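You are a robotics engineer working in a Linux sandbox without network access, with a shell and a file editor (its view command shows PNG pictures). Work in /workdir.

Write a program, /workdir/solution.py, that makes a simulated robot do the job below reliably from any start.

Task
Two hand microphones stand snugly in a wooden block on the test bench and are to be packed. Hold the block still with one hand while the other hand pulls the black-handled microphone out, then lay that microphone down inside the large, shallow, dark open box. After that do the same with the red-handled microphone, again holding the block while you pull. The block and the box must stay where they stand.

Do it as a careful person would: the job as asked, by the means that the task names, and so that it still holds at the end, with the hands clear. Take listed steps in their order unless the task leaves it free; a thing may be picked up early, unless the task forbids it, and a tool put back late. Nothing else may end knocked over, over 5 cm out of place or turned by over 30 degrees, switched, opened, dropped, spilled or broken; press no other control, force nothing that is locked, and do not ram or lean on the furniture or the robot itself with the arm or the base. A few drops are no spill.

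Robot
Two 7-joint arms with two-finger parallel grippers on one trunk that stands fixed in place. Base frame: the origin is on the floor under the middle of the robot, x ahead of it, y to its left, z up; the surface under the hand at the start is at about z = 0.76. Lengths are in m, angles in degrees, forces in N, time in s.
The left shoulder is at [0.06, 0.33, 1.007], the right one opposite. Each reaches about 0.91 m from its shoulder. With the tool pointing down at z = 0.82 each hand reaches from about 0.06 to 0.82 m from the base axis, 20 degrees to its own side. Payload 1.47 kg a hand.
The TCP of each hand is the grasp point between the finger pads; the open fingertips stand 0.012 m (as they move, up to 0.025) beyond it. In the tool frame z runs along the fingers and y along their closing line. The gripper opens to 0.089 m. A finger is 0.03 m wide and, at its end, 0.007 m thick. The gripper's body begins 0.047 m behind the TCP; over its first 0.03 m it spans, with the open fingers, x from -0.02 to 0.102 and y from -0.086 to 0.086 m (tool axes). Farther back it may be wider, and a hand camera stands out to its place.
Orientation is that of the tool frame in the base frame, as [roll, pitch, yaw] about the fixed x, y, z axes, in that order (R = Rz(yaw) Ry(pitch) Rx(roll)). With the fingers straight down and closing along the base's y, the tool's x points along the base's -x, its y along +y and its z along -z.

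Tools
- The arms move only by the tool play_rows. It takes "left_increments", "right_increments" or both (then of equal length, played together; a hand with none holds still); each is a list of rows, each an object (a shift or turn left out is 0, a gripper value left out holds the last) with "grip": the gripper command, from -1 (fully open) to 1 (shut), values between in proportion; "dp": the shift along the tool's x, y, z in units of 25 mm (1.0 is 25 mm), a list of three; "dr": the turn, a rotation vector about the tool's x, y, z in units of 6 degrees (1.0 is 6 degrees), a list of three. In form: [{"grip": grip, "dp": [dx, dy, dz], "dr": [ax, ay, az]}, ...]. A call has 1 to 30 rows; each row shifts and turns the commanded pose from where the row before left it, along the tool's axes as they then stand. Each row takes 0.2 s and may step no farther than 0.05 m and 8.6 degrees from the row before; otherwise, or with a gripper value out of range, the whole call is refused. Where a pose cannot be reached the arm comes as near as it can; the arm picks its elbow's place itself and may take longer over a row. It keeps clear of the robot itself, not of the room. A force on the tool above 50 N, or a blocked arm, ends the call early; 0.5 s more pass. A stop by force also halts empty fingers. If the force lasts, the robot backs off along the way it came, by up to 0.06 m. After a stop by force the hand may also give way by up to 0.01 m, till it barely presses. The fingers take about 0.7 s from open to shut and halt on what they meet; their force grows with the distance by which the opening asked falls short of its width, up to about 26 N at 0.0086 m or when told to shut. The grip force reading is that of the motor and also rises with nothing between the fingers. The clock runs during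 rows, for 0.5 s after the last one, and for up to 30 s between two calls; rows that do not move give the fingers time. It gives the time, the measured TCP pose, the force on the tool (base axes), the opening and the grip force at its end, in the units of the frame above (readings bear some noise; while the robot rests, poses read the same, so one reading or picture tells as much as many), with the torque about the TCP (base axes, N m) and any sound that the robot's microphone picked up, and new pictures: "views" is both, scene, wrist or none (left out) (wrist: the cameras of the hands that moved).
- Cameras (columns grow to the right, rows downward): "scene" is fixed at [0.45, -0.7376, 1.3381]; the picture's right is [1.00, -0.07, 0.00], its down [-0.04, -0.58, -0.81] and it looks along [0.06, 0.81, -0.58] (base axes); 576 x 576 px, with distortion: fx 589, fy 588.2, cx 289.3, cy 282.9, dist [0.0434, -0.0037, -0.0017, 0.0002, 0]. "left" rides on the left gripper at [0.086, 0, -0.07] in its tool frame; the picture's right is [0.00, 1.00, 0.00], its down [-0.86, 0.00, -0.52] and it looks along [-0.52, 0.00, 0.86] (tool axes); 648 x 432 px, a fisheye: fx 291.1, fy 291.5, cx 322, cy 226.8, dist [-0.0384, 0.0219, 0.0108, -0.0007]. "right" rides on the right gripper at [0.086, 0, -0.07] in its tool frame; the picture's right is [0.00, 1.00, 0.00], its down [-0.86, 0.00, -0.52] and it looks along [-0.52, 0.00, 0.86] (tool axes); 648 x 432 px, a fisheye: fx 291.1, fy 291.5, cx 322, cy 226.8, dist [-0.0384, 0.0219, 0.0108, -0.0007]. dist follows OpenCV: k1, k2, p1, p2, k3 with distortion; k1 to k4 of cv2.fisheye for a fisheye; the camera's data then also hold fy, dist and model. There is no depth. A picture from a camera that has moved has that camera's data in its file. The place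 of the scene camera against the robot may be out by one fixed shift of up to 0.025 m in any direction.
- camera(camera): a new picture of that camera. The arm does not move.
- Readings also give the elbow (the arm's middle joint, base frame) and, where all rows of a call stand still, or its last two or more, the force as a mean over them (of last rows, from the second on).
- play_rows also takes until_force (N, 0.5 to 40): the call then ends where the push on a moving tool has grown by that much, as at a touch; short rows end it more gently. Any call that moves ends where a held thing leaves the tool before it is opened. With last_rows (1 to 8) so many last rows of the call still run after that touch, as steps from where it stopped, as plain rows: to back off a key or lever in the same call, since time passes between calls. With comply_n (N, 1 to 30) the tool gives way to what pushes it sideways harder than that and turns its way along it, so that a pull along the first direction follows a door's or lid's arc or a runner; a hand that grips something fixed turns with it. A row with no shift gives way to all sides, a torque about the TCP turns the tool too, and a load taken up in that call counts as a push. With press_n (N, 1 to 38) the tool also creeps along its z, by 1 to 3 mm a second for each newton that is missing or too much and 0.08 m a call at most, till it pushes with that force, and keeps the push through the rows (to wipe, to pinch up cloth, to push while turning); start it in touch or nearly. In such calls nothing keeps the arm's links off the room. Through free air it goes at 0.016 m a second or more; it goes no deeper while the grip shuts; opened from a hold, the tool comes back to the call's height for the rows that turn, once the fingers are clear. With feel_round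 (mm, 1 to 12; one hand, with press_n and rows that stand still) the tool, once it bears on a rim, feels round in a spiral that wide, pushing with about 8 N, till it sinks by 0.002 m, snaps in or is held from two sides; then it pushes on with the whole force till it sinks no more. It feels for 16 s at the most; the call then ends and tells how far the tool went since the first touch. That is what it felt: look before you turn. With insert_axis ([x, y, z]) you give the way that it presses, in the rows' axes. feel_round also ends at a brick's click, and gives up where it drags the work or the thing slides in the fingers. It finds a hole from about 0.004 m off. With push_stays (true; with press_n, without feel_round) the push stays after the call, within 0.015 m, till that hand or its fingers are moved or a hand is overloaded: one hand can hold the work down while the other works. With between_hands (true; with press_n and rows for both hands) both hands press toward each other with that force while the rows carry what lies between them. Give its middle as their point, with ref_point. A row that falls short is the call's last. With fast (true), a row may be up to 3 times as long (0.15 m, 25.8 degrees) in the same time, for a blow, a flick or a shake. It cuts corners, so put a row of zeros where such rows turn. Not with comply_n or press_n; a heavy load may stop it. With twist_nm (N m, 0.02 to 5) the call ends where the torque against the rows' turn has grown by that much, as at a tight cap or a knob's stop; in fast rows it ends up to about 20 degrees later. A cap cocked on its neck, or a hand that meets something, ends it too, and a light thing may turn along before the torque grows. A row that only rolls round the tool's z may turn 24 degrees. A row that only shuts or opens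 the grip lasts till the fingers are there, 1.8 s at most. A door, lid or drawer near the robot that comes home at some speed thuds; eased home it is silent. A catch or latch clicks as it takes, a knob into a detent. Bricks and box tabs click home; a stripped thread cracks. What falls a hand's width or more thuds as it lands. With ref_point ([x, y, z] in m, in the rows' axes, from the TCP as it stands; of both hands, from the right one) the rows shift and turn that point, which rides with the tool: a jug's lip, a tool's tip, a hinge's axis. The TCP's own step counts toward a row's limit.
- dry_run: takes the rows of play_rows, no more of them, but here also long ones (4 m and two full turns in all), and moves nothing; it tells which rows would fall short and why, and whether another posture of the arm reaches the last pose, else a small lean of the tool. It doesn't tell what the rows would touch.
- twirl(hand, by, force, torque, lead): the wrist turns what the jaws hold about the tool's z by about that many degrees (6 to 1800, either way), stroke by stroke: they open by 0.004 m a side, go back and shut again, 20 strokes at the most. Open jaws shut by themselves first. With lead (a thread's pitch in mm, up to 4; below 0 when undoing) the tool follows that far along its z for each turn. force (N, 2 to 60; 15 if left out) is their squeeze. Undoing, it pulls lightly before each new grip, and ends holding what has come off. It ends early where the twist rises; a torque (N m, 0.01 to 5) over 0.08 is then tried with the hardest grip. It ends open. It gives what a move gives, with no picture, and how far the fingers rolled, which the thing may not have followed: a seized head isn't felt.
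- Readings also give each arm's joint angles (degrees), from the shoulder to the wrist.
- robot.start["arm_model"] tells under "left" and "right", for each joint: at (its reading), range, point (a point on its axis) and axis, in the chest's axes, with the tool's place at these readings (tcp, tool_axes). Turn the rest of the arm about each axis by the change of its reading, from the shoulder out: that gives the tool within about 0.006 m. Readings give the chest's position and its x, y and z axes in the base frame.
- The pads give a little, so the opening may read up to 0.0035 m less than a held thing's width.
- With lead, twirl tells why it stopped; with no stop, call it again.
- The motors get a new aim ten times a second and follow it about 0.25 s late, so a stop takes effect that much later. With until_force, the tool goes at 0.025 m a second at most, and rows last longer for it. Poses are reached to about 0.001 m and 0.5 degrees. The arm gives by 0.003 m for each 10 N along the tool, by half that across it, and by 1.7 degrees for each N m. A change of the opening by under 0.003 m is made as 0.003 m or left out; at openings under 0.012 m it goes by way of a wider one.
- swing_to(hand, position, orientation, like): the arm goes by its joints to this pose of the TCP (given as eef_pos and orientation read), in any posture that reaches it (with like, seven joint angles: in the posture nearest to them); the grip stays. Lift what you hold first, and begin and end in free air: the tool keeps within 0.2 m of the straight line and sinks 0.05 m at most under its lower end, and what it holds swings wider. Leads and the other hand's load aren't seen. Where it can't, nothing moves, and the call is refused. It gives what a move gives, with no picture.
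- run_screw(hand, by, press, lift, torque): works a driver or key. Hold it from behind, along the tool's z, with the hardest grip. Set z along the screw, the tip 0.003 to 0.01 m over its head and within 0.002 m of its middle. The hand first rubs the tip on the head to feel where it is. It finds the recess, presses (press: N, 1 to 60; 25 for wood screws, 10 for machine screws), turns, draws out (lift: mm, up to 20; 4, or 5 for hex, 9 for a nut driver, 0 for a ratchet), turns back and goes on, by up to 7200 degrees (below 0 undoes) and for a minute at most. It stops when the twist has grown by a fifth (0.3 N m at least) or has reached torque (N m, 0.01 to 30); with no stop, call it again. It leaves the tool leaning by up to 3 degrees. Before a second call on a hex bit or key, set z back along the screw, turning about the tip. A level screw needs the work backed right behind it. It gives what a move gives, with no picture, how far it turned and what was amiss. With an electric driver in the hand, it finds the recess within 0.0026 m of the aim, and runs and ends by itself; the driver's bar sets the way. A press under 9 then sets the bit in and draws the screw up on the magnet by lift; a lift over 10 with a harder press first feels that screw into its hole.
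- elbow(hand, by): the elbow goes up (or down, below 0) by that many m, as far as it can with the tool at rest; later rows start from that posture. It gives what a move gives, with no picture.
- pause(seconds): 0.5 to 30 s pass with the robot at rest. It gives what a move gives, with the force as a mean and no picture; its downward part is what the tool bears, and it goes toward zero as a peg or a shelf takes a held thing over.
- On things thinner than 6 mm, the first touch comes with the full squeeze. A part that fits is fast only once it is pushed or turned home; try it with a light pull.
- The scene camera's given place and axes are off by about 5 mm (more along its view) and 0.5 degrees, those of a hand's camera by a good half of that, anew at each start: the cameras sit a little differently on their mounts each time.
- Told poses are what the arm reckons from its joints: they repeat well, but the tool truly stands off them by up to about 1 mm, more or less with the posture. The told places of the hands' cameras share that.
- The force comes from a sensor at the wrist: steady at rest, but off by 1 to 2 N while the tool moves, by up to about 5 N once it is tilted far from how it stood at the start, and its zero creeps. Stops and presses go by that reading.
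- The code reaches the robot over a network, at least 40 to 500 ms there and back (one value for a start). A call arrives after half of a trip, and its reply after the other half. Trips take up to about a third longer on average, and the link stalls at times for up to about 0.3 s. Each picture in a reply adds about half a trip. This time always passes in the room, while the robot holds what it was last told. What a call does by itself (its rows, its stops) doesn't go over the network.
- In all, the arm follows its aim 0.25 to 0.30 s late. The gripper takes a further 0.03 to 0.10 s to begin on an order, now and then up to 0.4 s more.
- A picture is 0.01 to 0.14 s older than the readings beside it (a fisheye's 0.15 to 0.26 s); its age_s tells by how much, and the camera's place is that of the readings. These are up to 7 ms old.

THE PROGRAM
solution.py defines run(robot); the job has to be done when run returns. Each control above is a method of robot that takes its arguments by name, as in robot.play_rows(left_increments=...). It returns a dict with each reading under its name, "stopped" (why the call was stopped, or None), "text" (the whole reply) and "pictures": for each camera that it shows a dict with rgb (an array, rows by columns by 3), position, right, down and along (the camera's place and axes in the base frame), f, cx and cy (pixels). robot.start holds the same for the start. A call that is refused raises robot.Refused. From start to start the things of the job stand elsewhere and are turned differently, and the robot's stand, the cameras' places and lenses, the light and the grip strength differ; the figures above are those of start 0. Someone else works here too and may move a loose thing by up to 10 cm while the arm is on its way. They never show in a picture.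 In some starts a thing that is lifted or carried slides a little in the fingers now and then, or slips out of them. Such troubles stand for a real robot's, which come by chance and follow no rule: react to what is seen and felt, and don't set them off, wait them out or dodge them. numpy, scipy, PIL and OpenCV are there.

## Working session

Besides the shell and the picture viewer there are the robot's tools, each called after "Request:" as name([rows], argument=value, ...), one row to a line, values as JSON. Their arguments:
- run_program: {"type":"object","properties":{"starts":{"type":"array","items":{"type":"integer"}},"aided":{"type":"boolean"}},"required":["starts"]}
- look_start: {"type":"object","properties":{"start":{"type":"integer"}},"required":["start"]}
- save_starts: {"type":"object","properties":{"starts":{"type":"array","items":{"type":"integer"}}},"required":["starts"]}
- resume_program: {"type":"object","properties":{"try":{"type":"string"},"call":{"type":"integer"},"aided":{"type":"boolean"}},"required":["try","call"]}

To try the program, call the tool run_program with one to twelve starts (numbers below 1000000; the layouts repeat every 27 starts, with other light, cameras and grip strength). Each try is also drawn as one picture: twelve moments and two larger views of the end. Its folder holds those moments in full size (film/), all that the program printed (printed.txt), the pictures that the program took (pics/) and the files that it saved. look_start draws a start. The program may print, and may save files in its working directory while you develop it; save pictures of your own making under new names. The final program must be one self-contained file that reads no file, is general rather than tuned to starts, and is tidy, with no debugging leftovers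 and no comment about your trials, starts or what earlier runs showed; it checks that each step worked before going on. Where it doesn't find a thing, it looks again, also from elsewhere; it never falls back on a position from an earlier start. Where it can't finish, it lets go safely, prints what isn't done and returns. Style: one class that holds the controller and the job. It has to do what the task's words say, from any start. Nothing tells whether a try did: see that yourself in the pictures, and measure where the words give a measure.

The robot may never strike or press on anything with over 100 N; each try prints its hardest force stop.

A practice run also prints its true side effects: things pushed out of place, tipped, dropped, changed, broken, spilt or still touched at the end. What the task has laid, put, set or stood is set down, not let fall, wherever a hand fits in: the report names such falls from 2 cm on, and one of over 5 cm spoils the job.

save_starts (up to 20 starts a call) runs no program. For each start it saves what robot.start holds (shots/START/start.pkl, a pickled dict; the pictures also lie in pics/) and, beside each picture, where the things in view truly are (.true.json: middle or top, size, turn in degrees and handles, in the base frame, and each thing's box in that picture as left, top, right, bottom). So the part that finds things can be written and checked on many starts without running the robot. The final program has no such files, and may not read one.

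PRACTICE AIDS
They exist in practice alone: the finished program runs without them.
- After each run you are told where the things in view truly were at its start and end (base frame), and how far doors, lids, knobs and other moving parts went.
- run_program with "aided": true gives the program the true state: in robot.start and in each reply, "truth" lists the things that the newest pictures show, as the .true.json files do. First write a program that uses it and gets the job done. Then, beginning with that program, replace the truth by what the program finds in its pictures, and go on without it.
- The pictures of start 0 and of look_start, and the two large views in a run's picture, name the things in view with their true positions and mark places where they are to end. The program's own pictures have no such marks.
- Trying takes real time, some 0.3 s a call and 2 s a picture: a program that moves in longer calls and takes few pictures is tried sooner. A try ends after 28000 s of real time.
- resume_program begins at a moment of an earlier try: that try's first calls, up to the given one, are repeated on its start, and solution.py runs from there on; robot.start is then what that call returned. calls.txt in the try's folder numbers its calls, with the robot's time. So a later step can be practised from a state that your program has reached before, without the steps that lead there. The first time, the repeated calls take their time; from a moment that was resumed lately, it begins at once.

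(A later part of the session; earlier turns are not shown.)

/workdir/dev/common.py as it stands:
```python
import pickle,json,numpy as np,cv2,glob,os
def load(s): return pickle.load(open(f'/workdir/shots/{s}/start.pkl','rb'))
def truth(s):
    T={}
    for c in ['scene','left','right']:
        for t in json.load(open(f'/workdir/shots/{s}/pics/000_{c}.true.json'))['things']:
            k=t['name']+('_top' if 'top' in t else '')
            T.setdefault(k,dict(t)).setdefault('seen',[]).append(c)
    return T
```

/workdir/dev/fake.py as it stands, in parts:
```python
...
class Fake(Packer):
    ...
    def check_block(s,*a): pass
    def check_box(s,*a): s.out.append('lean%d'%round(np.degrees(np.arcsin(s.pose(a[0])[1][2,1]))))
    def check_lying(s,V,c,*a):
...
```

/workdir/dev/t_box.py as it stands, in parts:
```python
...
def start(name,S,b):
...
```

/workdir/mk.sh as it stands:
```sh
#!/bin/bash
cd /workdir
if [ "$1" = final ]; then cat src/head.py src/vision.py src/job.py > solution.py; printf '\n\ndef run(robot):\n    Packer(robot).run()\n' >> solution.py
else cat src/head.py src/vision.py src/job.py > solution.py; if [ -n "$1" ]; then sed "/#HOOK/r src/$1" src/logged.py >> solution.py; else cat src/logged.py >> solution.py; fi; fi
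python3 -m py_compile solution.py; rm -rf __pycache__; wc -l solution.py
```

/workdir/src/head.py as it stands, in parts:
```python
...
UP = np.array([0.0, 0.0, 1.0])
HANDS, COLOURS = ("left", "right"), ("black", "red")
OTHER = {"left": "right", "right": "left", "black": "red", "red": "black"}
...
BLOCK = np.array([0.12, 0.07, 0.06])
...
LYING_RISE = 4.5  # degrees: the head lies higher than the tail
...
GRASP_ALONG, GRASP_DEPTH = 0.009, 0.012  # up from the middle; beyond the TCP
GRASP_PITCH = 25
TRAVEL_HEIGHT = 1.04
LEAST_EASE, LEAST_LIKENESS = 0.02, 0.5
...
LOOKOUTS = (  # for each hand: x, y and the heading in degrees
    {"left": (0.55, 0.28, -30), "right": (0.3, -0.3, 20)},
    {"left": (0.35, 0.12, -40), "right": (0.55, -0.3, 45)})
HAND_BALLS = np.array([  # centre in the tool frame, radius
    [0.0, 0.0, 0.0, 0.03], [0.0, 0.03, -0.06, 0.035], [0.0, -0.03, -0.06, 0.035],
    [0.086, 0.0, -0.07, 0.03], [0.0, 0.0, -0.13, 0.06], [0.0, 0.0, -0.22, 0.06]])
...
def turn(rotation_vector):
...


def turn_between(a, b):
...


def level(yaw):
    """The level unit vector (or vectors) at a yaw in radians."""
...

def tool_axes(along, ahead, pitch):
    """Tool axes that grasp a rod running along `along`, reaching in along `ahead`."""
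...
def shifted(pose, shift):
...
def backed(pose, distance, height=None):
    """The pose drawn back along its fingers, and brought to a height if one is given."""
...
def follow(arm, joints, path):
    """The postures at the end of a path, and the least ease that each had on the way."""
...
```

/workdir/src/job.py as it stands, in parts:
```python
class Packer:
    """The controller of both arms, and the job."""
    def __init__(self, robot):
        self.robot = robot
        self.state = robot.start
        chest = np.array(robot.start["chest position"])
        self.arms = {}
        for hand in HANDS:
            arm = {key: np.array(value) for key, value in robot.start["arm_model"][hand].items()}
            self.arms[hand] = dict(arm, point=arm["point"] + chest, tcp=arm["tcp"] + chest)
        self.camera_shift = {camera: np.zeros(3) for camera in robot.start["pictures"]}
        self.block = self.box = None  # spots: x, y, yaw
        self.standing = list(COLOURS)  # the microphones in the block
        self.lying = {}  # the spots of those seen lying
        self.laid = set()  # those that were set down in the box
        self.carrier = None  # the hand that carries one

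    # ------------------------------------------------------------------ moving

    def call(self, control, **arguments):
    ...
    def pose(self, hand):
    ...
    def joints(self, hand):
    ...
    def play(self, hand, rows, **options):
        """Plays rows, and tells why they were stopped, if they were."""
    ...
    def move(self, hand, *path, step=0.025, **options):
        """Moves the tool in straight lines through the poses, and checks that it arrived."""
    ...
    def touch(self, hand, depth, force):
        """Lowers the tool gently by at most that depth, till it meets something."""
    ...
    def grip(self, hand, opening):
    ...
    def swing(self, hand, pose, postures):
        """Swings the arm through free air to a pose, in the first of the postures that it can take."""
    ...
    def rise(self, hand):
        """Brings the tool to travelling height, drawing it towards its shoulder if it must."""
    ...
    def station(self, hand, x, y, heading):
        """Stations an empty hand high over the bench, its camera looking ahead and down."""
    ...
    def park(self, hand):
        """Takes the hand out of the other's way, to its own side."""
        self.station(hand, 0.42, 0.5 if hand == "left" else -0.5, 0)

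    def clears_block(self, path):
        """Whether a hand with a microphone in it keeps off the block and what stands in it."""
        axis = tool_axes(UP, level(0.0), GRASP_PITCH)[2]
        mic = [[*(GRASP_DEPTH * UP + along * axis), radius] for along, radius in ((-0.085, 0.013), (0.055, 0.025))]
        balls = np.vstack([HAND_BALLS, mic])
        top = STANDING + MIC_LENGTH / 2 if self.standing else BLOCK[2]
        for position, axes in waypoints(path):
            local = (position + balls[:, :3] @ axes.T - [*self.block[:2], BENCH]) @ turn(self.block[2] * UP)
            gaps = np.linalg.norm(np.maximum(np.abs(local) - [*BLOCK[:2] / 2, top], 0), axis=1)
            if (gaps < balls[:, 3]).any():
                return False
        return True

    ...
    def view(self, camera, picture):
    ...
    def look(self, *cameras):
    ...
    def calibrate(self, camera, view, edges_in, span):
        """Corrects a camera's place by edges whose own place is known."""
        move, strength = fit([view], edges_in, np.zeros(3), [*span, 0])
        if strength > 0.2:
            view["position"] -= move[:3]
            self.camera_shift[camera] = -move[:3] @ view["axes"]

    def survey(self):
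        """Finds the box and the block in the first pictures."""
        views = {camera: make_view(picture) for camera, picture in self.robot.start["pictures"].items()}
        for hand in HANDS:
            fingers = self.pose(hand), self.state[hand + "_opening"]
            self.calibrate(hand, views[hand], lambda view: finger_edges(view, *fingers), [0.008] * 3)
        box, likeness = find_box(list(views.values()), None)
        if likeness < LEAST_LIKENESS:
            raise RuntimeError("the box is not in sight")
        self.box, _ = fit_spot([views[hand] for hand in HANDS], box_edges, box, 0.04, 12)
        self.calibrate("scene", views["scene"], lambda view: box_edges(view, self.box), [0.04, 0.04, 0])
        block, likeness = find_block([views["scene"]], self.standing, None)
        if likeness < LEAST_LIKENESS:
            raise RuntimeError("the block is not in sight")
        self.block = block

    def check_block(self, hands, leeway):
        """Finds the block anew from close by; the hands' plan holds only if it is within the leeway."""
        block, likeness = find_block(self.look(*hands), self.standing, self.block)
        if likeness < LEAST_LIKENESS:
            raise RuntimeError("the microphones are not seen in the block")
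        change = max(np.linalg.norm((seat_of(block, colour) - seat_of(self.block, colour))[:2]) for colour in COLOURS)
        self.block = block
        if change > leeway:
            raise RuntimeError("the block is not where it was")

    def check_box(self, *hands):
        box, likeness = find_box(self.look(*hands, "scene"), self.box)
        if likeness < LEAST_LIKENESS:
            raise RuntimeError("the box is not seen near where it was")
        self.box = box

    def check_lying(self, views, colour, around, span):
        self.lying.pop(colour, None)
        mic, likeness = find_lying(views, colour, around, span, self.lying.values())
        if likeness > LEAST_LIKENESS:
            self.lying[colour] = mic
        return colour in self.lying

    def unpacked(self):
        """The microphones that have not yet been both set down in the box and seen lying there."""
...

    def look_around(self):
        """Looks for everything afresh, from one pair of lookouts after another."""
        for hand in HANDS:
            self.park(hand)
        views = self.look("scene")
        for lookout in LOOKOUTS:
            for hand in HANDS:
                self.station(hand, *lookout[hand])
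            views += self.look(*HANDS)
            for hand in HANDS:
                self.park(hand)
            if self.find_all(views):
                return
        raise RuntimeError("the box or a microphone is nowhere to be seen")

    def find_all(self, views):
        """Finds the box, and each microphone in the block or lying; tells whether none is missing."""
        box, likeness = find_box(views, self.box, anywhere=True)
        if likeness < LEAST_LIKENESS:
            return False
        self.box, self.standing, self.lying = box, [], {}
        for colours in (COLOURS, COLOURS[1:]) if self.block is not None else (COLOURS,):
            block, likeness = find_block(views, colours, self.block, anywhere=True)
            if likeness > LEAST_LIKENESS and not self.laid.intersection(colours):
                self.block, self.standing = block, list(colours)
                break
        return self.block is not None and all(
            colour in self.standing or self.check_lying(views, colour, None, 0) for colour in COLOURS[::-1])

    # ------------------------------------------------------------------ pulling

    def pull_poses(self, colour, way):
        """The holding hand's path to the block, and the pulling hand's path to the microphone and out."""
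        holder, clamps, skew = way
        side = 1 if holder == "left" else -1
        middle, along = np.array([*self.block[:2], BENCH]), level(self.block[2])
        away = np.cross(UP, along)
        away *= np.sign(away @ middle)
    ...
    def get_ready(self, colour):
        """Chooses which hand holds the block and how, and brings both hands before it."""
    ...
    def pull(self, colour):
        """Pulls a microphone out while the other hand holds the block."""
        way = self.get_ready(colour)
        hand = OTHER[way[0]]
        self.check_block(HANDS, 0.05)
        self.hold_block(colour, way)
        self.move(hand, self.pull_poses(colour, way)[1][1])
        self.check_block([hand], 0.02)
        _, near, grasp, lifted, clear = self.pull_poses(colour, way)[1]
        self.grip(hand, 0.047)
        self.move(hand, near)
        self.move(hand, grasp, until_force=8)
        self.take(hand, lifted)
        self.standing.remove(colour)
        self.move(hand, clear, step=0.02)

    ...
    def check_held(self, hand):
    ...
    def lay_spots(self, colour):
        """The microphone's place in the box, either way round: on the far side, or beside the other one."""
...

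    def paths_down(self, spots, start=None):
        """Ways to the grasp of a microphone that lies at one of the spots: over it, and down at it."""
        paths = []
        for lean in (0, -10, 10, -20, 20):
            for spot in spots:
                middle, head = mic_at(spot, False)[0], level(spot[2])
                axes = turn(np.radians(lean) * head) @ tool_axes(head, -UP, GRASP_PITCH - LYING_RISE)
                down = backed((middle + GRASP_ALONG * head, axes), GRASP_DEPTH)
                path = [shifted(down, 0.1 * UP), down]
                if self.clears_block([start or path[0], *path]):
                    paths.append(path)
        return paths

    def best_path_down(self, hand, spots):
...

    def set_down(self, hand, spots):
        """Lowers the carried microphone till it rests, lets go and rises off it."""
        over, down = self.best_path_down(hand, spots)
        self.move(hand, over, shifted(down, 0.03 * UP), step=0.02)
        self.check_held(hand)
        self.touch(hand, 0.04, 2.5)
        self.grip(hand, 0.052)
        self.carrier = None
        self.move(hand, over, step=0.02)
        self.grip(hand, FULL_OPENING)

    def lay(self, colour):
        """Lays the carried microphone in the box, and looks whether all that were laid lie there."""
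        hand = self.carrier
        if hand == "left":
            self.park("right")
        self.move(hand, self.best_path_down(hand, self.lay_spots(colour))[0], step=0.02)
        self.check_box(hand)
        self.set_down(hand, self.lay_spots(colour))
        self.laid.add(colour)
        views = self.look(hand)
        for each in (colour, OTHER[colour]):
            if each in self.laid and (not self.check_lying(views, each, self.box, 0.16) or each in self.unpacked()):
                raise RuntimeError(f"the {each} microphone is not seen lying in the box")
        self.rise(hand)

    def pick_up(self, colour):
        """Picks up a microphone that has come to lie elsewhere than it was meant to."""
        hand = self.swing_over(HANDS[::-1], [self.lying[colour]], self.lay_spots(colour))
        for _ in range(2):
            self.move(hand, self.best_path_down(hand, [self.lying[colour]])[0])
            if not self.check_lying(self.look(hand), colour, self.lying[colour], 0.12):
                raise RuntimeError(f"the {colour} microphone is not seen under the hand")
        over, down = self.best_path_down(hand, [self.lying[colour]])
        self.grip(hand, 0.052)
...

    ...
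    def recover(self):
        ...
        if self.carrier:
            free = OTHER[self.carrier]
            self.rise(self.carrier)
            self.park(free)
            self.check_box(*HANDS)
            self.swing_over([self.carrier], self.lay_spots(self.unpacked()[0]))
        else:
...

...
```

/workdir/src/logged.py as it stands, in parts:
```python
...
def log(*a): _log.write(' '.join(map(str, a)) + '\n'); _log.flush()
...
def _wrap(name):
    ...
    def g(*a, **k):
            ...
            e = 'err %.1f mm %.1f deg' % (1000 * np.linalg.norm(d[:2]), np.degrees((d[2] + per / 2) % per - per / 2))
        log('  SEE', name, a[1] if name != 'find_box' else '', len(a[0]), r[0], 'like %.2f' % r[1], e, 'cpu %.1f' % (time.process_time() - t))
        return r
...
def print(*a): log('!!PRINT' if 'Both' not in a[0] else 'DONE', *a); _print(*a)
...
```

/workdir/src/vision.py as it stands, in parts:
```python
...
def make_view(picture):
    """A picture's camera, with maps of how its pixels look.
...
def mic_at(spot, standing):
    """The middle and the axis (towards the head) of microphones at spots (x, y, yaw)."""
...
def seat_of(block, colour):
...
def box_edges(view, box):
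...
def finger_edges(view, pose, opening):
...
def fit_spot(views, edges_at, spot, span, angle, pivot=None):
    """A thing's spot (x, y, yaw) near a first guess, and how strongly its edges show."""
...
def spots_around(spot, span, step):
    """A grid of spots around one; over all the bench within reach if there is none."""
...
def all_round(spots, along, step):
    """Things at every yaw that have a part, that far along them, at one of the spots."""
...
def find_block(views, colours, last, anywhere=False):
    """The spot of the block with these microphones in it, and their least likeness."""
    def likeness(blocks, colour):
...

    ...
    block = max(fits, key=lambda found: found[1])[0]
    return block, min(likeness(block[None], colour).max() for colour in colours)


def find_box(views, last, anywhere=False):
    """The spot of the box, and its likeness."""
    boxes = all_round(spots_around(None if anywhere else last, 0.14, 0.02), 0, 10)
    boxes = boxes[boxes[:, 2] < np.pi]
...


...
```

View /workdir/view/sheet.png

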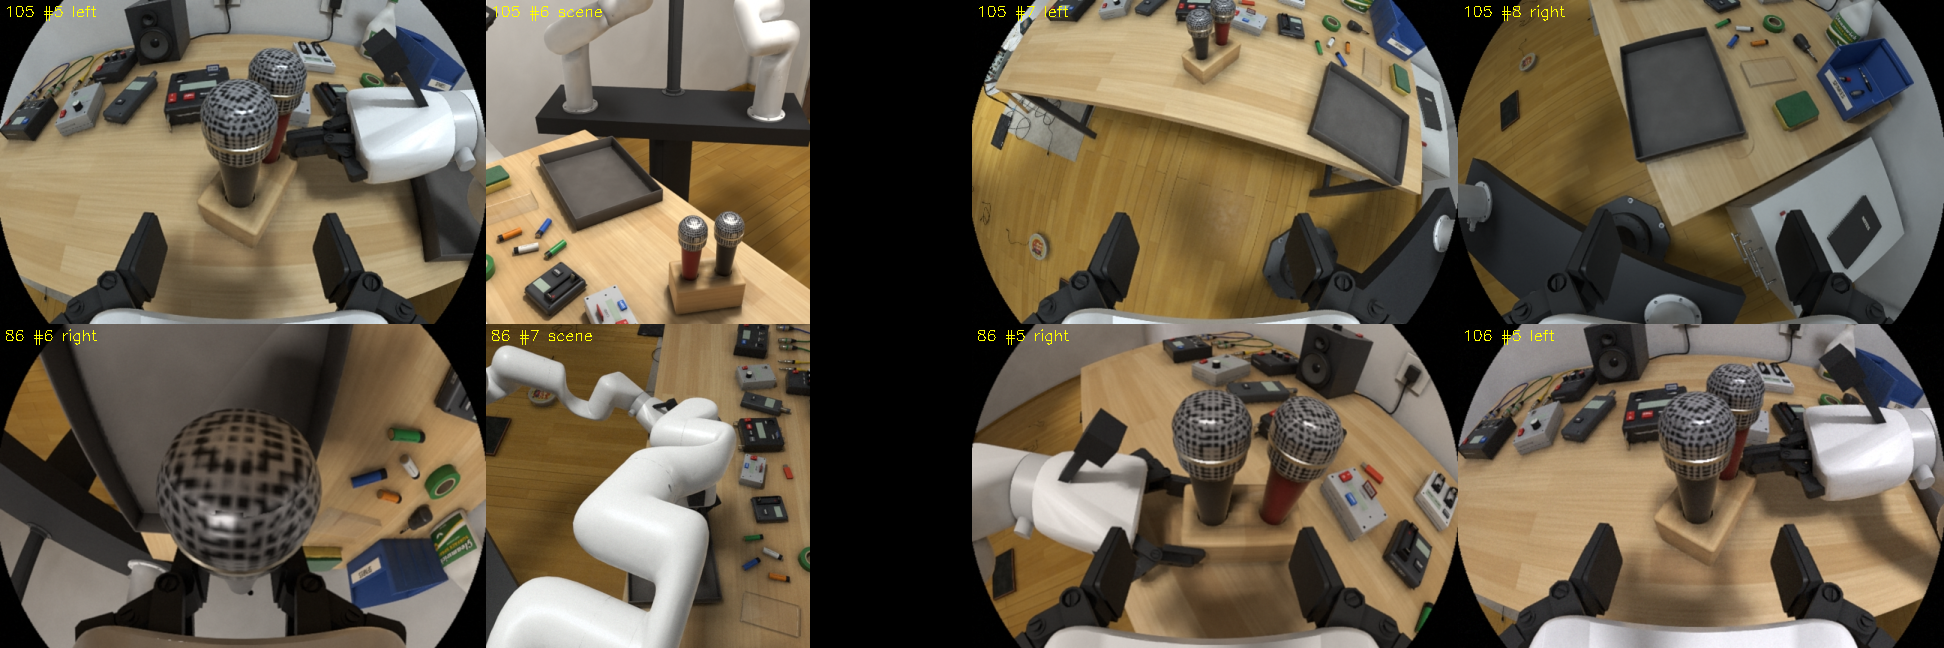

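```bash
cd /workdir; python3 - <<'E'
v=open('src/vision.py').read()
v=v.replace('''"""The spot of the block with these microphones in it, and their least likeness."""''','''"""The spot of the block with these microphones in it, and the likeness of each."""''')
v=v.replace("return block, min(likeness(block[None], colour).max() for colour in colours)","return block, [likeness(block[None], colour).max() for colour in colours]")
open('src/vision.py','w').write(v)
s=open('src/job.py').read()
a=s.index('    def survey(self)');b=s.index('    def check_lying')
s=s[:a]+'''    def survey(self):
        """Finds the box and the block in the first pictures."""
        views = {camera: make_view(picture) for camera, picture in self.robot.start["pictures"].items()}
        for hand in HANDS:
            fingers = self.pose(hand), self.state[hand + "_opening"]
            self.calibrate(hand, views[hand], lambda view: finger_edges(view, *fingers), [0.008] * 3)
        if not self.locate_box(views["scene"], [views[hand] for hand in HANDS]):
            raise RuntimeError("the box is not in sight")
        if not self.locate_block([views["scene"]], COLOURS):
            raise RuntimeError("the block is not in sight")

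    def locate_box(self, scene, wrists):
        """Searches the whole bench for the box, and sets the scene camera right by it."""
        box, likeness = find_box([scene, *wrists], None)
        if likeness > LEAST_LIKENESS:
            self.box, _ = fit_spot(wrists, box_edges, box, 0.04, 12)
            self.calibrate("scene", scene, lambda view: box_edges(view, self.box), [0.04, 0.04, 0])
        return likeness > LEAST_LIKENESS

    def locate_block(self, views, colours):
        """Searches the whole bench for the block with these microphones in it."""
        block, likeness = find_block(views, colours, self.block, anywhere=True)
        if min(likeness) > LEAST_LIKENESS:
            self.block, self.standing = block, list(colours)
        return min(likeness) > LEAST_LIKENESS

    def check_block(self, hands, leeway):
        """Finds the block anew from close by; the hands' plan holds only if it is within the leeway."""
        block, likeness = find_block(self.look(*hands), self.standing, self.block)
        if likeness[0] < LEAST_LIKENESS:
            raise RuntimeError(f"the {self.standing[0]} microphone is not seen in the block")
        change = max(np.linalg.norm((seat_of(block, colour) - seat_of(self.block, colour))[:2]) for colour in COLOURS)
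        self.block = block
        if change > leeway:
            raise RuntimeError("the block is not where it was")

    def check_box(self):
        """Finds the box anew; a partly hidden one counts only where it was before."""
        box, likeness = find_box(self.look(*HANDS, "scene"), self.box)
        if likeness < LEAST_LIKENESS and np.linalg.norm((box - self.box)[:2]) > 0.02:
            raise RuntimeError("the box is not seen where it was")
        self.box = box

'''+s[b:]
s=s.replace("self.camera_shift[camera] = -move[:3] @ view[\"axes\"]","self.camera_shift[camera] = self.camera_shift[camera] - move[:3] @ view[\"axes\"]")
a=s.index('    def look_around');b=s.index('    # ------------------------------------------------------------------ pulling')
s=s[:a]+'''    def look_around(self):
        """Looks for everything afresh, from one pair of lookouts after another."""
        for hand in HANDS:
            self.park(hand)
        views = self.look("scene")
        for lookout in LOOKOUTS:
            for hand in HANDS:
                self.station(hand, *lookout[hand])
            views += self.look(*HANDS)
            for hand in HANDS:
                self.park(hand)
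            if self.locate_box(views[0], views[1:]) and self.locate_mics(views):
                return
        raise RuntimeError("the box or a microphone is nowhere to be seen")

    def locate_mics(self, views):
        """Finds each microphone, in the block or lying, and tells whether none is missing."""
        self.standing, self.lying = [], {}
        if self.block is None:
            return self.locate_block(views, COLOURS)
        for colours in (COLOURS, COLOURS[1:]):
            if not self.laid.intersection(colours) and self.locate_block(views, colours):
                break
        return all(colour in self.standing or self.check_lying(views, colour, None, 0) for colour in COLOURS[::-1])

'''+s[b:]
s=s.replace("self.check_box(hand)","self.check_box()").replace("self.check_box(*HANDS)","self.check_box()")
s=s.replace('''self.station(hand, 0.42, 0.5 if hand == "left" else -0.5, 0)''','''side = 1 if hand == "left" else -1
        self.station(hand, 0.42, 0.5 * side, -30 * side)''')
s=s.replace('''        self.move(hand, over, shifted(down, 0.03 * UP), step=0.02)
        self.check_held(hand)
        self.touch(hand, 0.04, 2.5)
''','''        self.move(hand, over, shifted(down, 0.045 * UP), step=0.02)
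        self.check_held(hand)
        self.touch(hand, 0.055, 2.5)
        if self.pose(hand)[0][2] > down[0][2] + 0.018:
            raise RuntimeError("the microphone met something above the box's floor")
''')
open('src/job.py','w').write(s)
v=open('src/vision.py').read()
v=v.replace('''def find_box(views, last, anywhere=False):
    """The spot of the box, and its likeness."""
    boxes = all_round(spots_around(None if anywhere else last, 0.14, 0.02), 0, 10)''','''def find_box(views, last):
    """The spot of the box, near its last one if it has one, and its likeness."""
    boxes = all_round(spots_around(last, 0.14, 0.02), 0, 10)''')
open('src/vision.py','w').write(v)
l=open('src/logged.py').read()
l=l.replace("'like %.2f' % r[1]","'like %.2f' % np.ravel(r[1])[0]").replace("e, 'cpu %.1f' % (time.process_time() - t))","e, 'cpu %.1f' % (time.process_time() - t), np.round(np.ravel(r[1])[1:], 2) if np.size(r[1]) > 1 else '')")
open('src/logged.py','w').write(l)
f=open('dev/fake.py').read()
f=f.replace("def check_box(s,*a): s.out.append('lean%d'%round(np.degrees(np.arcsin(s.pose(a[0])[1][2,1]))))","def check_box(s,*a): s.out.append('lean%d'%round(np.degrees(np.arcsin(s.pose(s.carrier)[1][2,1]))))")
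open('dev/fake.py','w').write(f)
E
cat > src/hook_drop.py <<'E'
    dropped = False
    def lay(s, colour):
        rng = np.random.default_rng(int(1e4 * abs(s.robot.start['left_eef_pos'][2]) + 1e5 * abs(s.robot.start['right_eef_pos'][0])))
        which, frac = COLOURS[rng.integers(2)], rng.uniform(0.0, 0.9)
        if colour == which and not s.dropped:
            s.dropped = True; h = s.carrier
            if h == 'left': s.park('right')
            rows = s.rows(h, [s.best_path_down(h, s.lay_spots(colour))[0]], 0.02)
            s.play(h, rows[:max(1, int(frac * len(rows)))]); log('!!DROP', colour, frac, s.pose(h)[0])
            s.grip(h, 0.075); s.call('pause', seconds=1); s.grip(h, 0)
            raise RuntimeError('dropped on purpose')
        Packer.lay(s, colour)
E
./mk.sh hook_drop.py; python3 dev/fake.py 0 24 25
cat > dev/t_pick.py <<'E'
from fake import *
rng=np.random.default_rng(int(sys.argv[1]));bad=0
for k in range(25):
    st=int(rng.integers(27));f=Fake(st);f.park('left');f.park('right');f.standing=['red']
    while 1:
        t=rng.uniform(0,1);spot=f.block*(1-t)+f.box*t+rng.normal(0,.05,3);spot[2]=rng.uniform(-np.pi,np.pi)
        ends=spot+np.outer([.08,0,-.085],level(spot[2]))
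        if (np.linalg.norm(np.maximum(np.abs(((ends-f.block)@turn(f.block[2]*UP))[:,:2])-BLOCK[:2]/2,0),axis=1)>.025).all():break
    f.lying={'black':spot};f.out=[];t=time.time()
    try: f.pick_up('black');f.lay('black')
    except RuntimeError as e: bad+=1;print(st,spot.round(2),f.block.round(2),e,f.out,round(time.time()-t))
print('bad',bad)
E
cd dev; (python3 t_pick.py 1 > /tmp/a.txt 2>&1 & python3 t_pick.py 2 > /tmp/b.txt 2>&1; wait); cat /tmp/a.txt /tmp/b.txt
```

```text
972 solution.py
0 3 ease 0.061 r l ('left',True,0) lean0 r l ('left',True,0) lean0
24 3 ease 0.052 l r ('right',False,60) r lean-10 l r ('right',False,60) r lean0
25 3 ease 0.018 l r ('right',False,60) r lean0 l r ('right',False,60) r lean0
13 [ 0.71  0.06 -0.26] [ 0.82  0.14 -1.31] no hand reaches the place [] 0
5 [ 0.77 -0.05 -0.75] [ 0.78  0.11 -1.31] no hand reaches the place [] 1
19 [ 0.73 -0.03 -0.32] [ 0.78  0.11 -1.31] no hand reaches the place [] 0
15 [ 0.73  0.08 -1.17] [ 0.82  0.07 -1.31] no hand reaches the place [] 0
16 [ 0.75  0.02 -1.29] [ 0.82  0.07 -1.31] no hand reaches the place [] 0
bad 5
15 [ 0.63 -0.12 -0.18] [ 0.82  0.07 -1.31] no hand reaches the place [] 1
24 [ 0.63 -0.13  0.72] [ 0.86  0.11 -1.31] no hand reaches the place [] 1
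bad 2
```

```bash
cd /workdir; python3 - <<'E'
s=open('src/job.py').read()
s=s.replace('''        self.carrier = None  # the hand that carries one
''','''        self.carrier = None  # the hand that carries one
        self.facing = 1  # the head is on the camera's side of the fingers (1) or on the other (-1)
''')
s=s.replace('''    def clears_block(self, path):
        """Whether a hand with a microphone in it keeps off the block and what stands in it."""
        axis = tool_axes(UP, level(0.0), GRASP_PITCH)[2]
        mic = [[*(GRASP_DEPTH * UP + along * axis), radius] for along, radius in ((-0.085, 0.013), (0.055, 0.025))]
        balls = np.vstack([HAND_BALLS, mic])
''','''    def clears_block(self, path, carrying):
        """Whether a hand and what it carries keep off the block and what stands in it."""
        axis = self.facing * tool_axes(UP, level(0.0), GRASP_PITCH)[2]
        mic = [[*(GRASP_DEPTH * UP + along * axis), radius] for along, radius in ((-0.085, 0.013), (0.055, 0.025))]
        balls = np.vstack([HAND_BALLS, mic]) if carrying else HAND_BALLS
''')
a=s.index('    def paths_down');b=s.index('    def set_down')
s=s[:a]+'''    def paths_down(self, spots, carried_from=None):
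        """Ways to the grasp of a microphone that lies at one of the spots: over it, and down at it."""
        paths = []
        for lean in (0, -10, 10, -20, 20):
            for spot in spots:
                middle, head = mic_at(spot, False)[0], level(spot[2])
                axes = tool_axes(self.facing * head, -UP, GRASP_PITCH - self.facing * LYING_RISE)
                down = backed((middle + GRASP_ALONG * head, turn(np.radians(lean) * head) @ axes), GRASP_DEPTH)
                path = [shifted(down, 0.1 * UP), down]
                if self.clears_block([carried_from or path[0], *path], carried_from is not None):
                    paths.append(path)
        return paths

    def best_path_down(self, hand, spots):
        start, best = self.pose(hand), (0, None)
        for path in self.paths_down(spots, start if self.carrier else None):
            ease = follow(self.arms[hand], self.joints(hand), [start, *path])[1][0]
            lean = abs(path[0][1][2, 1])
            merit = min(ease, 0.05) + 0.1 - 0.05 * lean - 0.01 * np.linalg.norm(turn_between(start[1], path[0][1]))
            if ease > LEAST_EASE / 2 and merit > best[0]:
                best = merit, path
        if best[1] is None:
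            raise RuntimeError(f"the {hand} hand has no straight way down to its goal")
        return best[1]

    def swing_over(self, hand, spots, then=()):
        """Swings a hand over one of the spots, in a posture that also reaches the next; tells whether it could."""
        for over, down in self.paths_down(spots):
            high = shifted(over, (TRAVEL_HEIGHT - over[0][2]) * UP)
            endings = self.paths_down(then, over)
            postures = self.postures(hand, [high, down, over], endings) if endings or not then else []
            if postures:
                self.swing(hand, high, postures)
                return True
        return False

'''+s[b:]
s=s.replace('''        hand = self.swing_over(HANDS[::-1], [self.lying[colour]], self.lay_spots(colour))
''','''        for hand, self.facing in (("right", 1), ("right", -1), ("left", 1), ("left", -1)):
            if self.swing_over(hand, [self.lying[colour]], self.lay_spots(colour)):
                break
        else:
            raise RuntimeError(f"the {colour} microphone lies out of the hands' reach")
''')
s=s.replace('''            self.swing_over([self.carrier], self.lay_spots(self.unpacked()[0]))''','''            self.swing_over(self.carrier, self.lay_spots(self.unpacked()[0]))''')
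s=s.replace('''        way = self.get_ready(colour)
''','''        self.facing = 1
        way = self.get_ready(colour)
''')
s=s.replace('''            free = OTHER[self.carrier]
            self.rise(self.carrier)
            self.park(free)
''','''            self.rise(self.carrier)
            self.park(OTHER[self.carrier])
''')
open('src/job.py','w').write(s)
E
./mk.sh hook_drop.py; cd dev; (python3 t_pick.py 1 > /tmp/a.txt 2>&1 & python3 t_pick.py 2 > /tmp/b.txt 2>&1; wait); cat /tmp/a.txt /tmp/b.txt
```

```text
977 solution.py
bad 0
bad 0
```

Request:
run_program(starts=[132,113,93,95,96,97], aided=true)

```text
start 132: the program ran to its end; ended at 241 s after 168 calls; force stops 0; side effects: mic red is still touched; picture: runs/010_start132/film.png
truly, at the start (base frame, m): microphone block middle [0.856, 0.106, 0.79], turned -75.0 degrees; black hand microphone middle [0.848, 0.135, 0.857], turned -75.0 degrees; flat gift box top [0.538, -0.16, 0.763], turned -145.0 degrees; red hand microphone middle [0.863, 0.077, 0.857], turned -75.0 degrees; flat gift box middle [0.538, -0.16, 0.778], turned -145.0 degrees; blue AA cell middle [0.723, -0.239, 0.767], turned -100.0 degrees; clear adapter pack middle [0.665, -0.346, 0.768], turned -144.0 degrees; sponge middle [0.583, -0.428, 0.776]; orange AA cell middle [0.75, -0.304, 0.767], turned -140.0 degrees; green AA cell middle [0.781, -0.194, 0.767], turned -121.0 degrees; white AA cell middle [0.785, -0.254, 0.767], turned -157.0 degrees
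truly, at the end (base frame, m): microphone block middle [0.856, 0.106, 0.79], turned -75.0 degrees; black hand microphone middle [0.554, -0.185, 0.783], turned -148.0 degrees; flat gift box top [0.532, -0.158, 0.763], turned -144.0 degrees; red hand microphone middle [0.574, -0.24, 0.802], turned -144.0 degrees; flat gift box middle [0.532, -0.158, 0.778], turned -144.0 degrees; clear adapter pack middle [0.665, -0.346, 0.768], turned -144.0 degrees; blue AA cell middle [0.723, -0.239, 0.767], turned -100.0 degrees; orange AA cell middle [0.75, -0.304, 0.767], turned -140.0 degrees; sponge middle [0.583, -0.428, 0.776]; green AA cell middle [0.781, -0.194, 0.767], turned -121.0 degrees; white AA cell middle [0.785, -0.254, 0.767], turned -157.0 degrees; cell test button middle [0.853, -0.165, 0.785], slid to -0.0 (shut 0.0, open 0.002); insulating tape middle [0.849, -0.325, 0.769], turned -135.0 degrees; stubby screwdriver middle [0.799, -0.431, 0.776], turned -125.0 degrees; cell tester middle [0.877, -0.162, 0.776], turned -125.0 degrees; spare red jack plug middle [0.75, -0.543, 0.771], turned 28.0 degrees
truly, parts that move: copy button slides from 0 (shut) to 2 (open) mm: -0 at the start, -0 to -0 on the way, -0 at the end; stop button slides from 0 (shut) to 2 (open) mm: -0 at the start, -0 to -0 on the way, -0 at the end; erase button slides from 0 (shut) to 2 (open) mm: -0 at the start, -0 to -0 on the way, -0 at the end; record button slides from 0 (shut) to 2 (open) mm: -0 at the start, -0 to -0 on the way, -0 at the end; recorder power switch turns from -12 (shut) to 12 (open) degrees: -12 at the start, -12 to -12 on the way, -12 at the end; backup drive power switch turns from -12 (shut) to 12 (open) degrees: -12 at the start, -12 to -12 on the way, -12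 at the end; cell test button slides from 0 (shut) to 2 (open) mm: -0 at the start, -0 to -0 on the way, -0 at the end; cell tester cradle spring contact slides from 0 (shut) to 5 (open) mm: -0 at the start, -0 to -0 on the way, -0 at the end
Trouble: dropped on purpose.
Trouble: the microphone met something above the box's floor.
Trouble: the microphone met something above the box's floor.
Trouble: the microphone met something above the box's floor.
Trouble: the microphone met something above the box's floor.
Trouble: the microphone met something above the box's floor.
Trouble: the microphone met something above the box's floor.
The right hand is not clear: the microphone met something above the box's floor.
Not done: the red microphone is not packed.

start 113: the program ran to its end; ended at 289 s after 157 calls; force stops 0; side effects: mic red is still touched; gift box is still touched; picture: runs/010_start113/film.png
truly, at the start (base frame, m): microphone block middle [0.785, 0.106, 0.79], turned -75.0 degrees; black hand microphone middle [0.777, 0.135, 0.857], turned -75.0 degrees; flat gift box top [0.521, -0.074, 0.763], turned 54.0 degrees; red hand microphone middle [0.793, 0.077, 0.857], turned -75.0 degrees; flat gift box middle [0.521, -0.074, 0.778], turned 54.0 degrees; blue AA cell middle [0.652, -0.239, 0.767], turned -100.0 degrees; clear adapter pack middle [0.594, -0.346, 0.768], turned -144.0 degrees; sponge middle [0.513, -0.428, 0.776]
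truly, at the end (base frame, m): microphone block middle [0.786, 0.105, 0.79], turned -75.0 degrees; black hand microphone middle [0.545, -0.091, 0.784], turned -45.0 degrees; flat gift box top [0.521, -0.074, 0.763], turned 54.0 degrees; red hand microphone middle [0.585, -0.124, 0.799], turned -35.0 degrees; flat gift box middle [0.521, -0.074, 0.778], turned 54.0 degrees; blue AA cell middle [0.652, -0.239, 0.767], turned -100.0 degrees; green AA cell middle [0.711, -0.194, 0.767], turned -121.0 degrees; white AA cell middle [0.714, -0.254, 0.767], turned -157.0 degrees; cell test button middle [0.782, -0.165, 0.785], slid to -0.0 (shut 0.0, open 0.002); cell tester cradle spring contact middle [0.798, -0.132, 0.79], slid to -0.0 (shut 0.0, open 0.005); orange AA cell middle [0.679, -0.304, 0.767], turned -140.0 degrees; cell tester middle [0.806, -0.162, 0.776], turned -125.0 degrees; clear adapter pack middle [0.594, -0.346, 0.768], turned -144.0 degrees; copy button middle [0.851, -0.032, 0.799], slid to -0.0 (shut 0.0, open 0.002); card backup drive middle [0.863, -0.049, 0.778], turned -146.0 degrees; red memory card middle [0.873, -0.064, 0.795], turned -146.0 degrees
truly, parts that move: copy button slides from 0 (shut) to 2 (open) mm: -0 at the start, -0 to -0 on the way, -0 at the end; backup drive power switch turns from -12 (shut) to 12 (open) degrees: -12 at the start, -12 to -12 on the way, -12 at the end; cell tester cradle spring contact slides from 0 (shut) to 5 (open) mm: -0 at the start, -0 to -0 on the way, -0 at the end; erase button slides from 0 (shut) to 2 (open) mm: -0 at the start, -0 to -0 on the way, -0 at the end; stop button slides from 0 (shut) to 2 (open) mm: -0 at the start, -0 to -0 on the way, -0 at the end; cell test button slides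 from 0 (shut) to 2 (open) mm: -0 at the start, -0 to -0 on the way, -0 at the end; record button slides from 0 (shut) to 2 (open) mm: -0 at the start, -0 to -0 on the way, -0 at the end; recorder power switch turns from -12 (shut) to 12 (open) degrees: -12 at the start, -12 to -12 on the way, -12 at the end
Trouble: dropped on purpose.
Trouble: stopped in row 3 (right hand): the force on the tool changed by as much as was asked; the commanded pose now lies on the row's line, as far along as the tool got.
Trouble: the microphone met something above the box's floor.
Trouble: the microphone met something above the box's floor.
Trouble: the microphone met something above the box's floor.
Trouble: the microphone met something above the box's floor.
Trouble: the microphone met something above the box's floor.
The right hand is not clear: the microphone met something above the box's floor.
Not done: the red microphone is not packed.

start 93: the program ran to its end; ended at 235 s after 119 calls; force stops 0; side effects: mic black was dropped, not set down; black hand microphone was let fall 9 cm into its place; picture: runs/010_start93/film.png
truly, at the start (base frame, m): microphone block middle [0.82, 0.071, 0.79], turned -75.0 degrees; black hand microphone middle [0.812, 0.1, 0.857], turned -75.0 degrees; flat gift box top [0.564, -0.105, 0.763], turned 44.0 degrees; red hand microphone middle [0.828, 0.042, 0.857], turned -75.0 degrees; flat gift box middle [0.564, -0.105, 0.778], turned 44.0 degrees
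truly, at the end (base frame, m): microphone block middle [0.821, 0.07, 0.79], turned -72.0 degrees; black hand microphone middle [0.73, 0.081, 0.816], turned -154.0 degrees; flat gift box top [0.564, -0.105, 0.763], turned 44.0 degrees; red hand microphone middle [0.828, 0.042, 0.857], turned -76.0 degrees; flat gift box middle [0.564, -0.105, 0.778], turned 44.0 degrees; blue AA cell middle [0.687, -0.274, 0.767], turned -100.0 degrees; green AA cell middle [0.746, -0.23, 0.767], turned -121.0 degrees; cell tester cradle spring contact middle [0.833, -0.167, 0.79], slid to -0.0 (shut 0.0, open 0.005); cell test button middle [0.818, -0.201, 0.785], slid to -0.0 (shut 0.0, open 0.002); white AA cell middle [0.75, -0.29, 0.767], turned -157.0 degrees; copy button middle [0.886, -0.067, 0.799], slid to -0.0 (shut 0.0, open 0.002)
truly, parts that move: copy button slides from 0 (shut) to 2 (open) mm: -0 at the start, -0 to -0 on the way, -0 at the end; backup drive power switch turns from -12 (shut) to 12 (open) degrees: -12 at the start, -12 to -12 on the way, -12 at the end; cell tester cradle spring contact slides from 0 (shut) to 5 (open) mm: -0 at the start, -0 to -0 on the way, -0 at the end; erase button slides from 0 (shut) to 2 (open) mm: -0 at the start, -0 to -0 on the way, -0 at the end; stop button slides from 0 (shut) to 2 (open) mm: -0 at the start, -0 to -0 on the way, -0 at the end; cell test button slides from 0 (shut) to 2 (open) mm: -0 at the start, -0 to -0 on the way, -0 at the end; record button slides from 0 (shut) to 2 (open) mm: -0 at the start, -0 to -0 on the way, -0 at the end; recorder power switch turns from -12 (shut) to 12 (open) degrees: -12 at the start, -12 to -12 on the way, -12 at the end
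Trouble: dropped on purpose.
Trouble: the black microphone is not seen under the hand.
Trouble: the black microphone is not seen under the hand.
Trouble: the black microphone is not seen under the hand.
Trouble: the black microphone is not seen under the hand.
Trouble: the black microphone is not seen under the hand.
Trouble: the black microphone is not seen under the hand.
Not done: the black microphone is not packed.
Not done: the red microphone is not packed.

start 95: the program ran to its end; ended at 229 s after 131 calls; force stops 0; side effects: mic black was dropped, not set down; black hand microphone was let fall 9 cm into its place; picture: runs/010_start95/film.png
truly, at the start (base frame, m): microphone block middle [0.785, 0.036, 0.79], turned -75.0 degrees; black hand microphone middle [0.777, 0.064, 0.857], turned -75.0 degrees; flat gift box top [0.482, -0.182, 0.763], turned 38.0 degrees; red hand microphone middle [0.793, 0.007, 0.857], turned -75.0 degrees; flat gift box middle [0.482, -0.182, 0.778], turned 38.0 degrees; blue AA cell middle [0.652, -0.31, 0.767], turned -100.0 degrees; clear adapter pack middle [0.594, -0.417, 0.768], turned -144.0 degrees; green AA cell middle [0.711, -0.265, 0.767], turned -121.0 degrees; sponge middle [0.513, -0.498, 0.776]; orange AA cell middle [0.679, -0.375, 0.767], turned -140.0 degrees; white AA cell middle [0.714, -0.325, 0.767], turned -157.0 degrees; cell test button middle [0.782, -0.236, 0.785], slid to -0.0 (shut 0.0, open 0.002); cell tester cradle spring contact middle [0.798, -0.203, 0.79], slid to -0.0 (shut 0.0, open 0.005)
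truly, at the end (base frame, m): microphone block middle [0.785, 0.035, 0.79], turned -75.0 degrees; black hand microphone middle [0.56, -0.143, 0.803], turned -53.0 degrees; flat gift box top [0.482, -0.182, 0.763], turned 38.0 degrees; red hand microphone middle [0.792, 0.006, 0.857], turned -75.0 degrees; flat gift box middle [0.482, -0.182, 0.778], turned 38.0 degrees; blue AA cell middle [0.652, -0.31, 0.767], turned -100.0 degrees; green AA cell middle [0.711, -0.265, 0.767], turned -121.0 degrees; white AA cell middle [0.714, -0.325, 0.767], turned -157.0 degrees; clear adapter pack middle [0.594, -0.417, 0.768], turned -144.0 degrees; orange AA cell middle [0.679, -0.375, 0.767], turned -140.0 degrees; cell test button middle [0.782, -0.236, 0.785], slid to -0.0 (shut 0.0, open 0.002); cell tester cradle spring contact middle [0.798, -0.203, 0.79], slid to -0.0 (shut 0.0, open 0.005); cell tester middle [0.806, -0.233, 0.776], turned -125.0 degrees; sponge middle [0.513, -0.498, 0.776]; copy button middle [0.851, -0.103, 0.799], slid to -0.0 (shut 0.0, open 0.002); insulating tape middle [0.778, -0.396, 0.769], turned -135.0 degrees
truly, parts that move: cell test button slides from 0 (shut) to 2 (open) mm: -0 at the start, -0 to -0 on the way, -0 at the end; cell tester cradle spring contact slides from 0 (shut) to 5 (open) mm: -0 at the start, -0 to -0 on the way, -0 at the end; copy button slides from 0 (shut) to 2 (open) mm: -0 at the start, -0 to -0 on the way, -0 at the end; backup drive power switch turns from -12 (shut) to 12 (open) degrees: -12 at the start, -12 to -12 on the way, -12 at the end; erase button slides from 0 (shut) to 2 (open) mm: -0 at the start, -0 to -0 on the way, -0 at the end; stop button slides from 0 (shut) to 2 (open) mm: -0 at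 the start, -0 to -0 on the way, -0 at the end; record button slides from 0 (shut) to 2 (open) mm: -0 at the start, -0 to -0 on the way, -0 at the end; recorder power switch turns from -12 (shut) to 12 (open) degrees: -12 at the start, -12 to -12 on the way, -12 at the end
Trouble: dropped on purpose.
Trouble: the black microphone is not seen under the hand.
Trouble: the black microphone is not seen under the hand.
Trouble: the black microphone is not seen under the hand.
Trouble: the black microphone is not seen under the hand.
Trouble: the black microphone is not seen under the hand.
Trouble: the right hand has no straight way down to its goal.
Not done: the black microphone is not packed.
Not done: the red microphone is not packed.

start 96: the program ran to its end; ended at 314 s after 156 calls; force stops 0; side effects: gift box was pushed out of place; gift box was dropped, not set down; mic black was dropped, not set down; black hand microphone was let fall 11 cm into its place; picture: runs/010_start96/film.png
truly, at the start (base frame, m): microphone block middle [0.82, 0.071, 0.79], turned -75.0 degrees; black hand microphone middle [0.812, 0.1, 0.857], turned -75.0 degrees; flat gift box top [0.585, -0.085, 0.763], turned -119.0 degrees; red hand microphone middle [0.828, 0.042, 0.857], turned -75.0 degrees; flat gift box middle [0.585, -0.085, 0.778], turned -119.0 degrees
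truly, at the end (base frame, m): microphone block middle [0.82, 0.07, 0.79], turned -75.0 degrees; black hand microphone middle [0.575, -0.108, 0.783], turned -60.0 degrees; flat gift box top [0.51, -0.071, 0.763], turned -143.0 degrees; red hand microphone middle [0.828, 0.042, 0.857], turned -75.0 degrees; flat gift box middle [0.51, -0.071, 0.778], turned -143.0 degrees; blue AA cell middle [0.687, -0.274, 0.767], turned -100.0 degrees; green AA cell middle [0.746, -0.23, 0.767], turned -121.0 degrees; clear adapter pack middle [0.629, -0.382, 0.768], turned -144.0 degrees; white AA cell middle [0.75, -0.29, 0.767], turned -157.0 degrees; orange AA cell middle [0.714, -0.339, 0.767], turned -140.0 degrees; cell test button middle [0.818, -0.201, 0.785], slid to -0.0 (shut 0.0, open 0.002); cell tester cradle spring contact middle [0.833, -0.168, 0.79], slid to -0.0 (shut 0.0, open 0.005); cell tester middle [0.841, -0.198, 0.776], turned -125.0 degrees; sponge middle [0.548, -0.463, 0.776]; copy button middle [0.886, -0.067, 0.799], slid to -0.0 (shut 0.0, open 0.002)
truly, parts that move: copy button slides from 0 (shut) to 2 (open) mm: -0 at the start, -0 to -0 on the way, -0 at the end; backup drive power switch turns from -12 (shut) to 12 (open) degrees: -12 at the start, -12 to -12 on the way, -12 at the end; cell tester cradle spring contact slides from 0 (shut) to 5 (open) mm: -0 at the start, -0 to -0 on the way, -0 at the end; erase button slides from 0 (shut) to 2 (open) mm: -0 at the start, -0 to -0 on the way, -0 at the end; stop button slides from 0 (shut) to 2 (open) mm: -0 at the start, -0 to -0 on the way, -0 at the end; cell test button slides from 0 (shut) to 2 (open) mm: -0 at the start, -0 to -0 on the way, -0 at the end; record button slides from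 0 (shut) to 2 (open) mm: -0 at the start, -0 to -0 on the way, -0 at the end; recorder power switch turns from -12 (shut) to 12 (open) degrees: -12 at the start, -12 to -12 on the way, -12 at the end
Trouble: dropped on purpose.
Trouble: no microphone is in the right hand.
Trouble: stopped in row 2 (right hand): the force on the tool changed by as much as was asked; the commanded pose now lies on the row's line, as far along as the tool got.
Trouble: stopped in row 2 (right hand): the force on the tool changed by as much as was asked; the commanded pose now lies on the row's line, as far along as the tool got.
Trouble: stopped in row 3 (right hand): the force on the tool changed by as much as was asked; the commanded pose now lies on the row's line, as far along as the tool got.
Trouble: stopped in row 2 (right hand): the force on the tool changed by as much as was asked; the commanded pose now lies on the row's line, as far along as the tool got.
Trouble: stopped in row 2 (right hand): the force on the tool changed by as much as was asked; the commanded pose now lies on the row's line, as far along as the tool got.
Not done: the black microphone is not packed.
Not done: the red microphone is not packed.

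start 97: the program ran to its end; ended at 244 s after 119 calls; force stops 0; side effects: mic black was dropped, not set down; black hand microphone was let fall 8 cm into its place; picture: runs/010_start97/film.png
truly, at the start (base frame, m): microphone block middle [0.82, 0.071, 0.79], turned -75.0 degrees; black hand microphone middle [0.812, 0.1, 0.857], turned -75.0 degrees; flat gift box top [0.499, -0.16, 0.763], turned -129.0 degrees; red hand microphone middle [0.828, 0.042, 0.857], turned -75.0 degrees; flat gift box middle [0.499, -0.16, 0.778], turned -129.0 degrees; blue AA cell middle [0.687, -0.274, 0.767], turned -100.0 degrees; clear adapter pack middle [0.629, -0.382, 0.768], turned -144.0 degrees; sponge middle [0.548, -0.463, 0.776]; green AA cell middle [0.746, -0.23, 0.767], turned -121.0 degrees; orange AA cell middle [0.714, -0.339, 0.767], turned -140.0 degrees; white AA cell middle [0.75, -0.29, 0.767], turned -157.0 degrees
truly, at the end (base frame, m): microphone block middle [0.818, 0.069, 0.79], turned -74.0 degrees; black hand microphone middle [0.659, -0.084, 0.807], turned 154.0 degrees; flat gift box top [0.499, -0.16, 0.763], turned -129.0 degrees; red hand microphone middle [0.826, 0.04, 0.857], turned -75.0 degrees; flat gift box middle [0.499, -0.16, 0.778], turned -129.0 degrees; green AA cell middle [0.746, -0.23, 0.767], turned -121.0 degrees; cell test button middle [0.818, -0.201, 0.785], slid to -0.0 (shut 0.0, open 0.002); blue AA cell middle [0.687, -0.274, 0.767], turned -100.0 degrees; copy button middle [0.886, -0.067, 0.799], slid to -0.0 (shut 0.0, open 0.002); cell tester middle [0.841, -0.198, 0.776], turned -125.0 degrees; red memory card middle [0.908, -0.1, 0.795], turned -146.0 degrees; card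 backup drive middle [0.898, -0.085, 0.778], turned -146.0 degrees; white AA cell middle [0.75, -0.29, 0.767], turned -157.0 degrees; backup drive power switch middle [0.922, -0.061, 0.8], turned to -12.0 degrees (shut -12.0, open 12.0); orange AA cell middle [0.714, -0.339, 0.767], turned -140.0 degrees; erase button middle [0.969, -0.011, 0.805], slid to -0.0 (shut 0.0, open 0.002)
truly, parts that move: copy button slides from 0 (shut) to 2 (open) mm: -0 at the start, -0 to -0 on the way, -0 at the end; backup drive power switch turns from -12 (shut) to 12 (open) degrees: -12 at the start, -12 to -12 on the way, -12 at the end; erase button slides from 0 (shut) to 2 (open) mm: -0 at the start, -0 to -0 on the way, -0 at the end; stop button slides from 0 (shut) to 2 (open) mm: -0 at the start, -0 to -0 on the way, -0 at the end; record button slides from 0 (shut) to 2 (open) mm: -0 at the start, -0 to -0 on the way, -0 at the end; cell test button slides from 0 (shut) to 2 (open) mm: -0 at the start, -0 to -0 on the way, -0 at the end; recorder power switch turns from -12 (shut) to 12 (open) degrees: -12 at the start, -12 to -12 on the way, -12 at the end; cell tester cradle spring contact slides from 0 (shut) to 5 (open) mm: -0 at the start, -0 to -0 on the way, -0 at the end
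Trouble: dropped on purpose.
Trouble: the right hand has no straight way down to its goal.
Trouble: the right hand has no straight way down to its goal.
Trouble: the right hand has no straight way down to its goal.
Trouble: the right hand has no straight way down to its goal.
Trouble: the right hand has no straight way down to its goal.
Trouble: the right hand has no straight way down to its goal.
Not done: the black microphone is not packed.
Not done: the red microphone is not packed.
```

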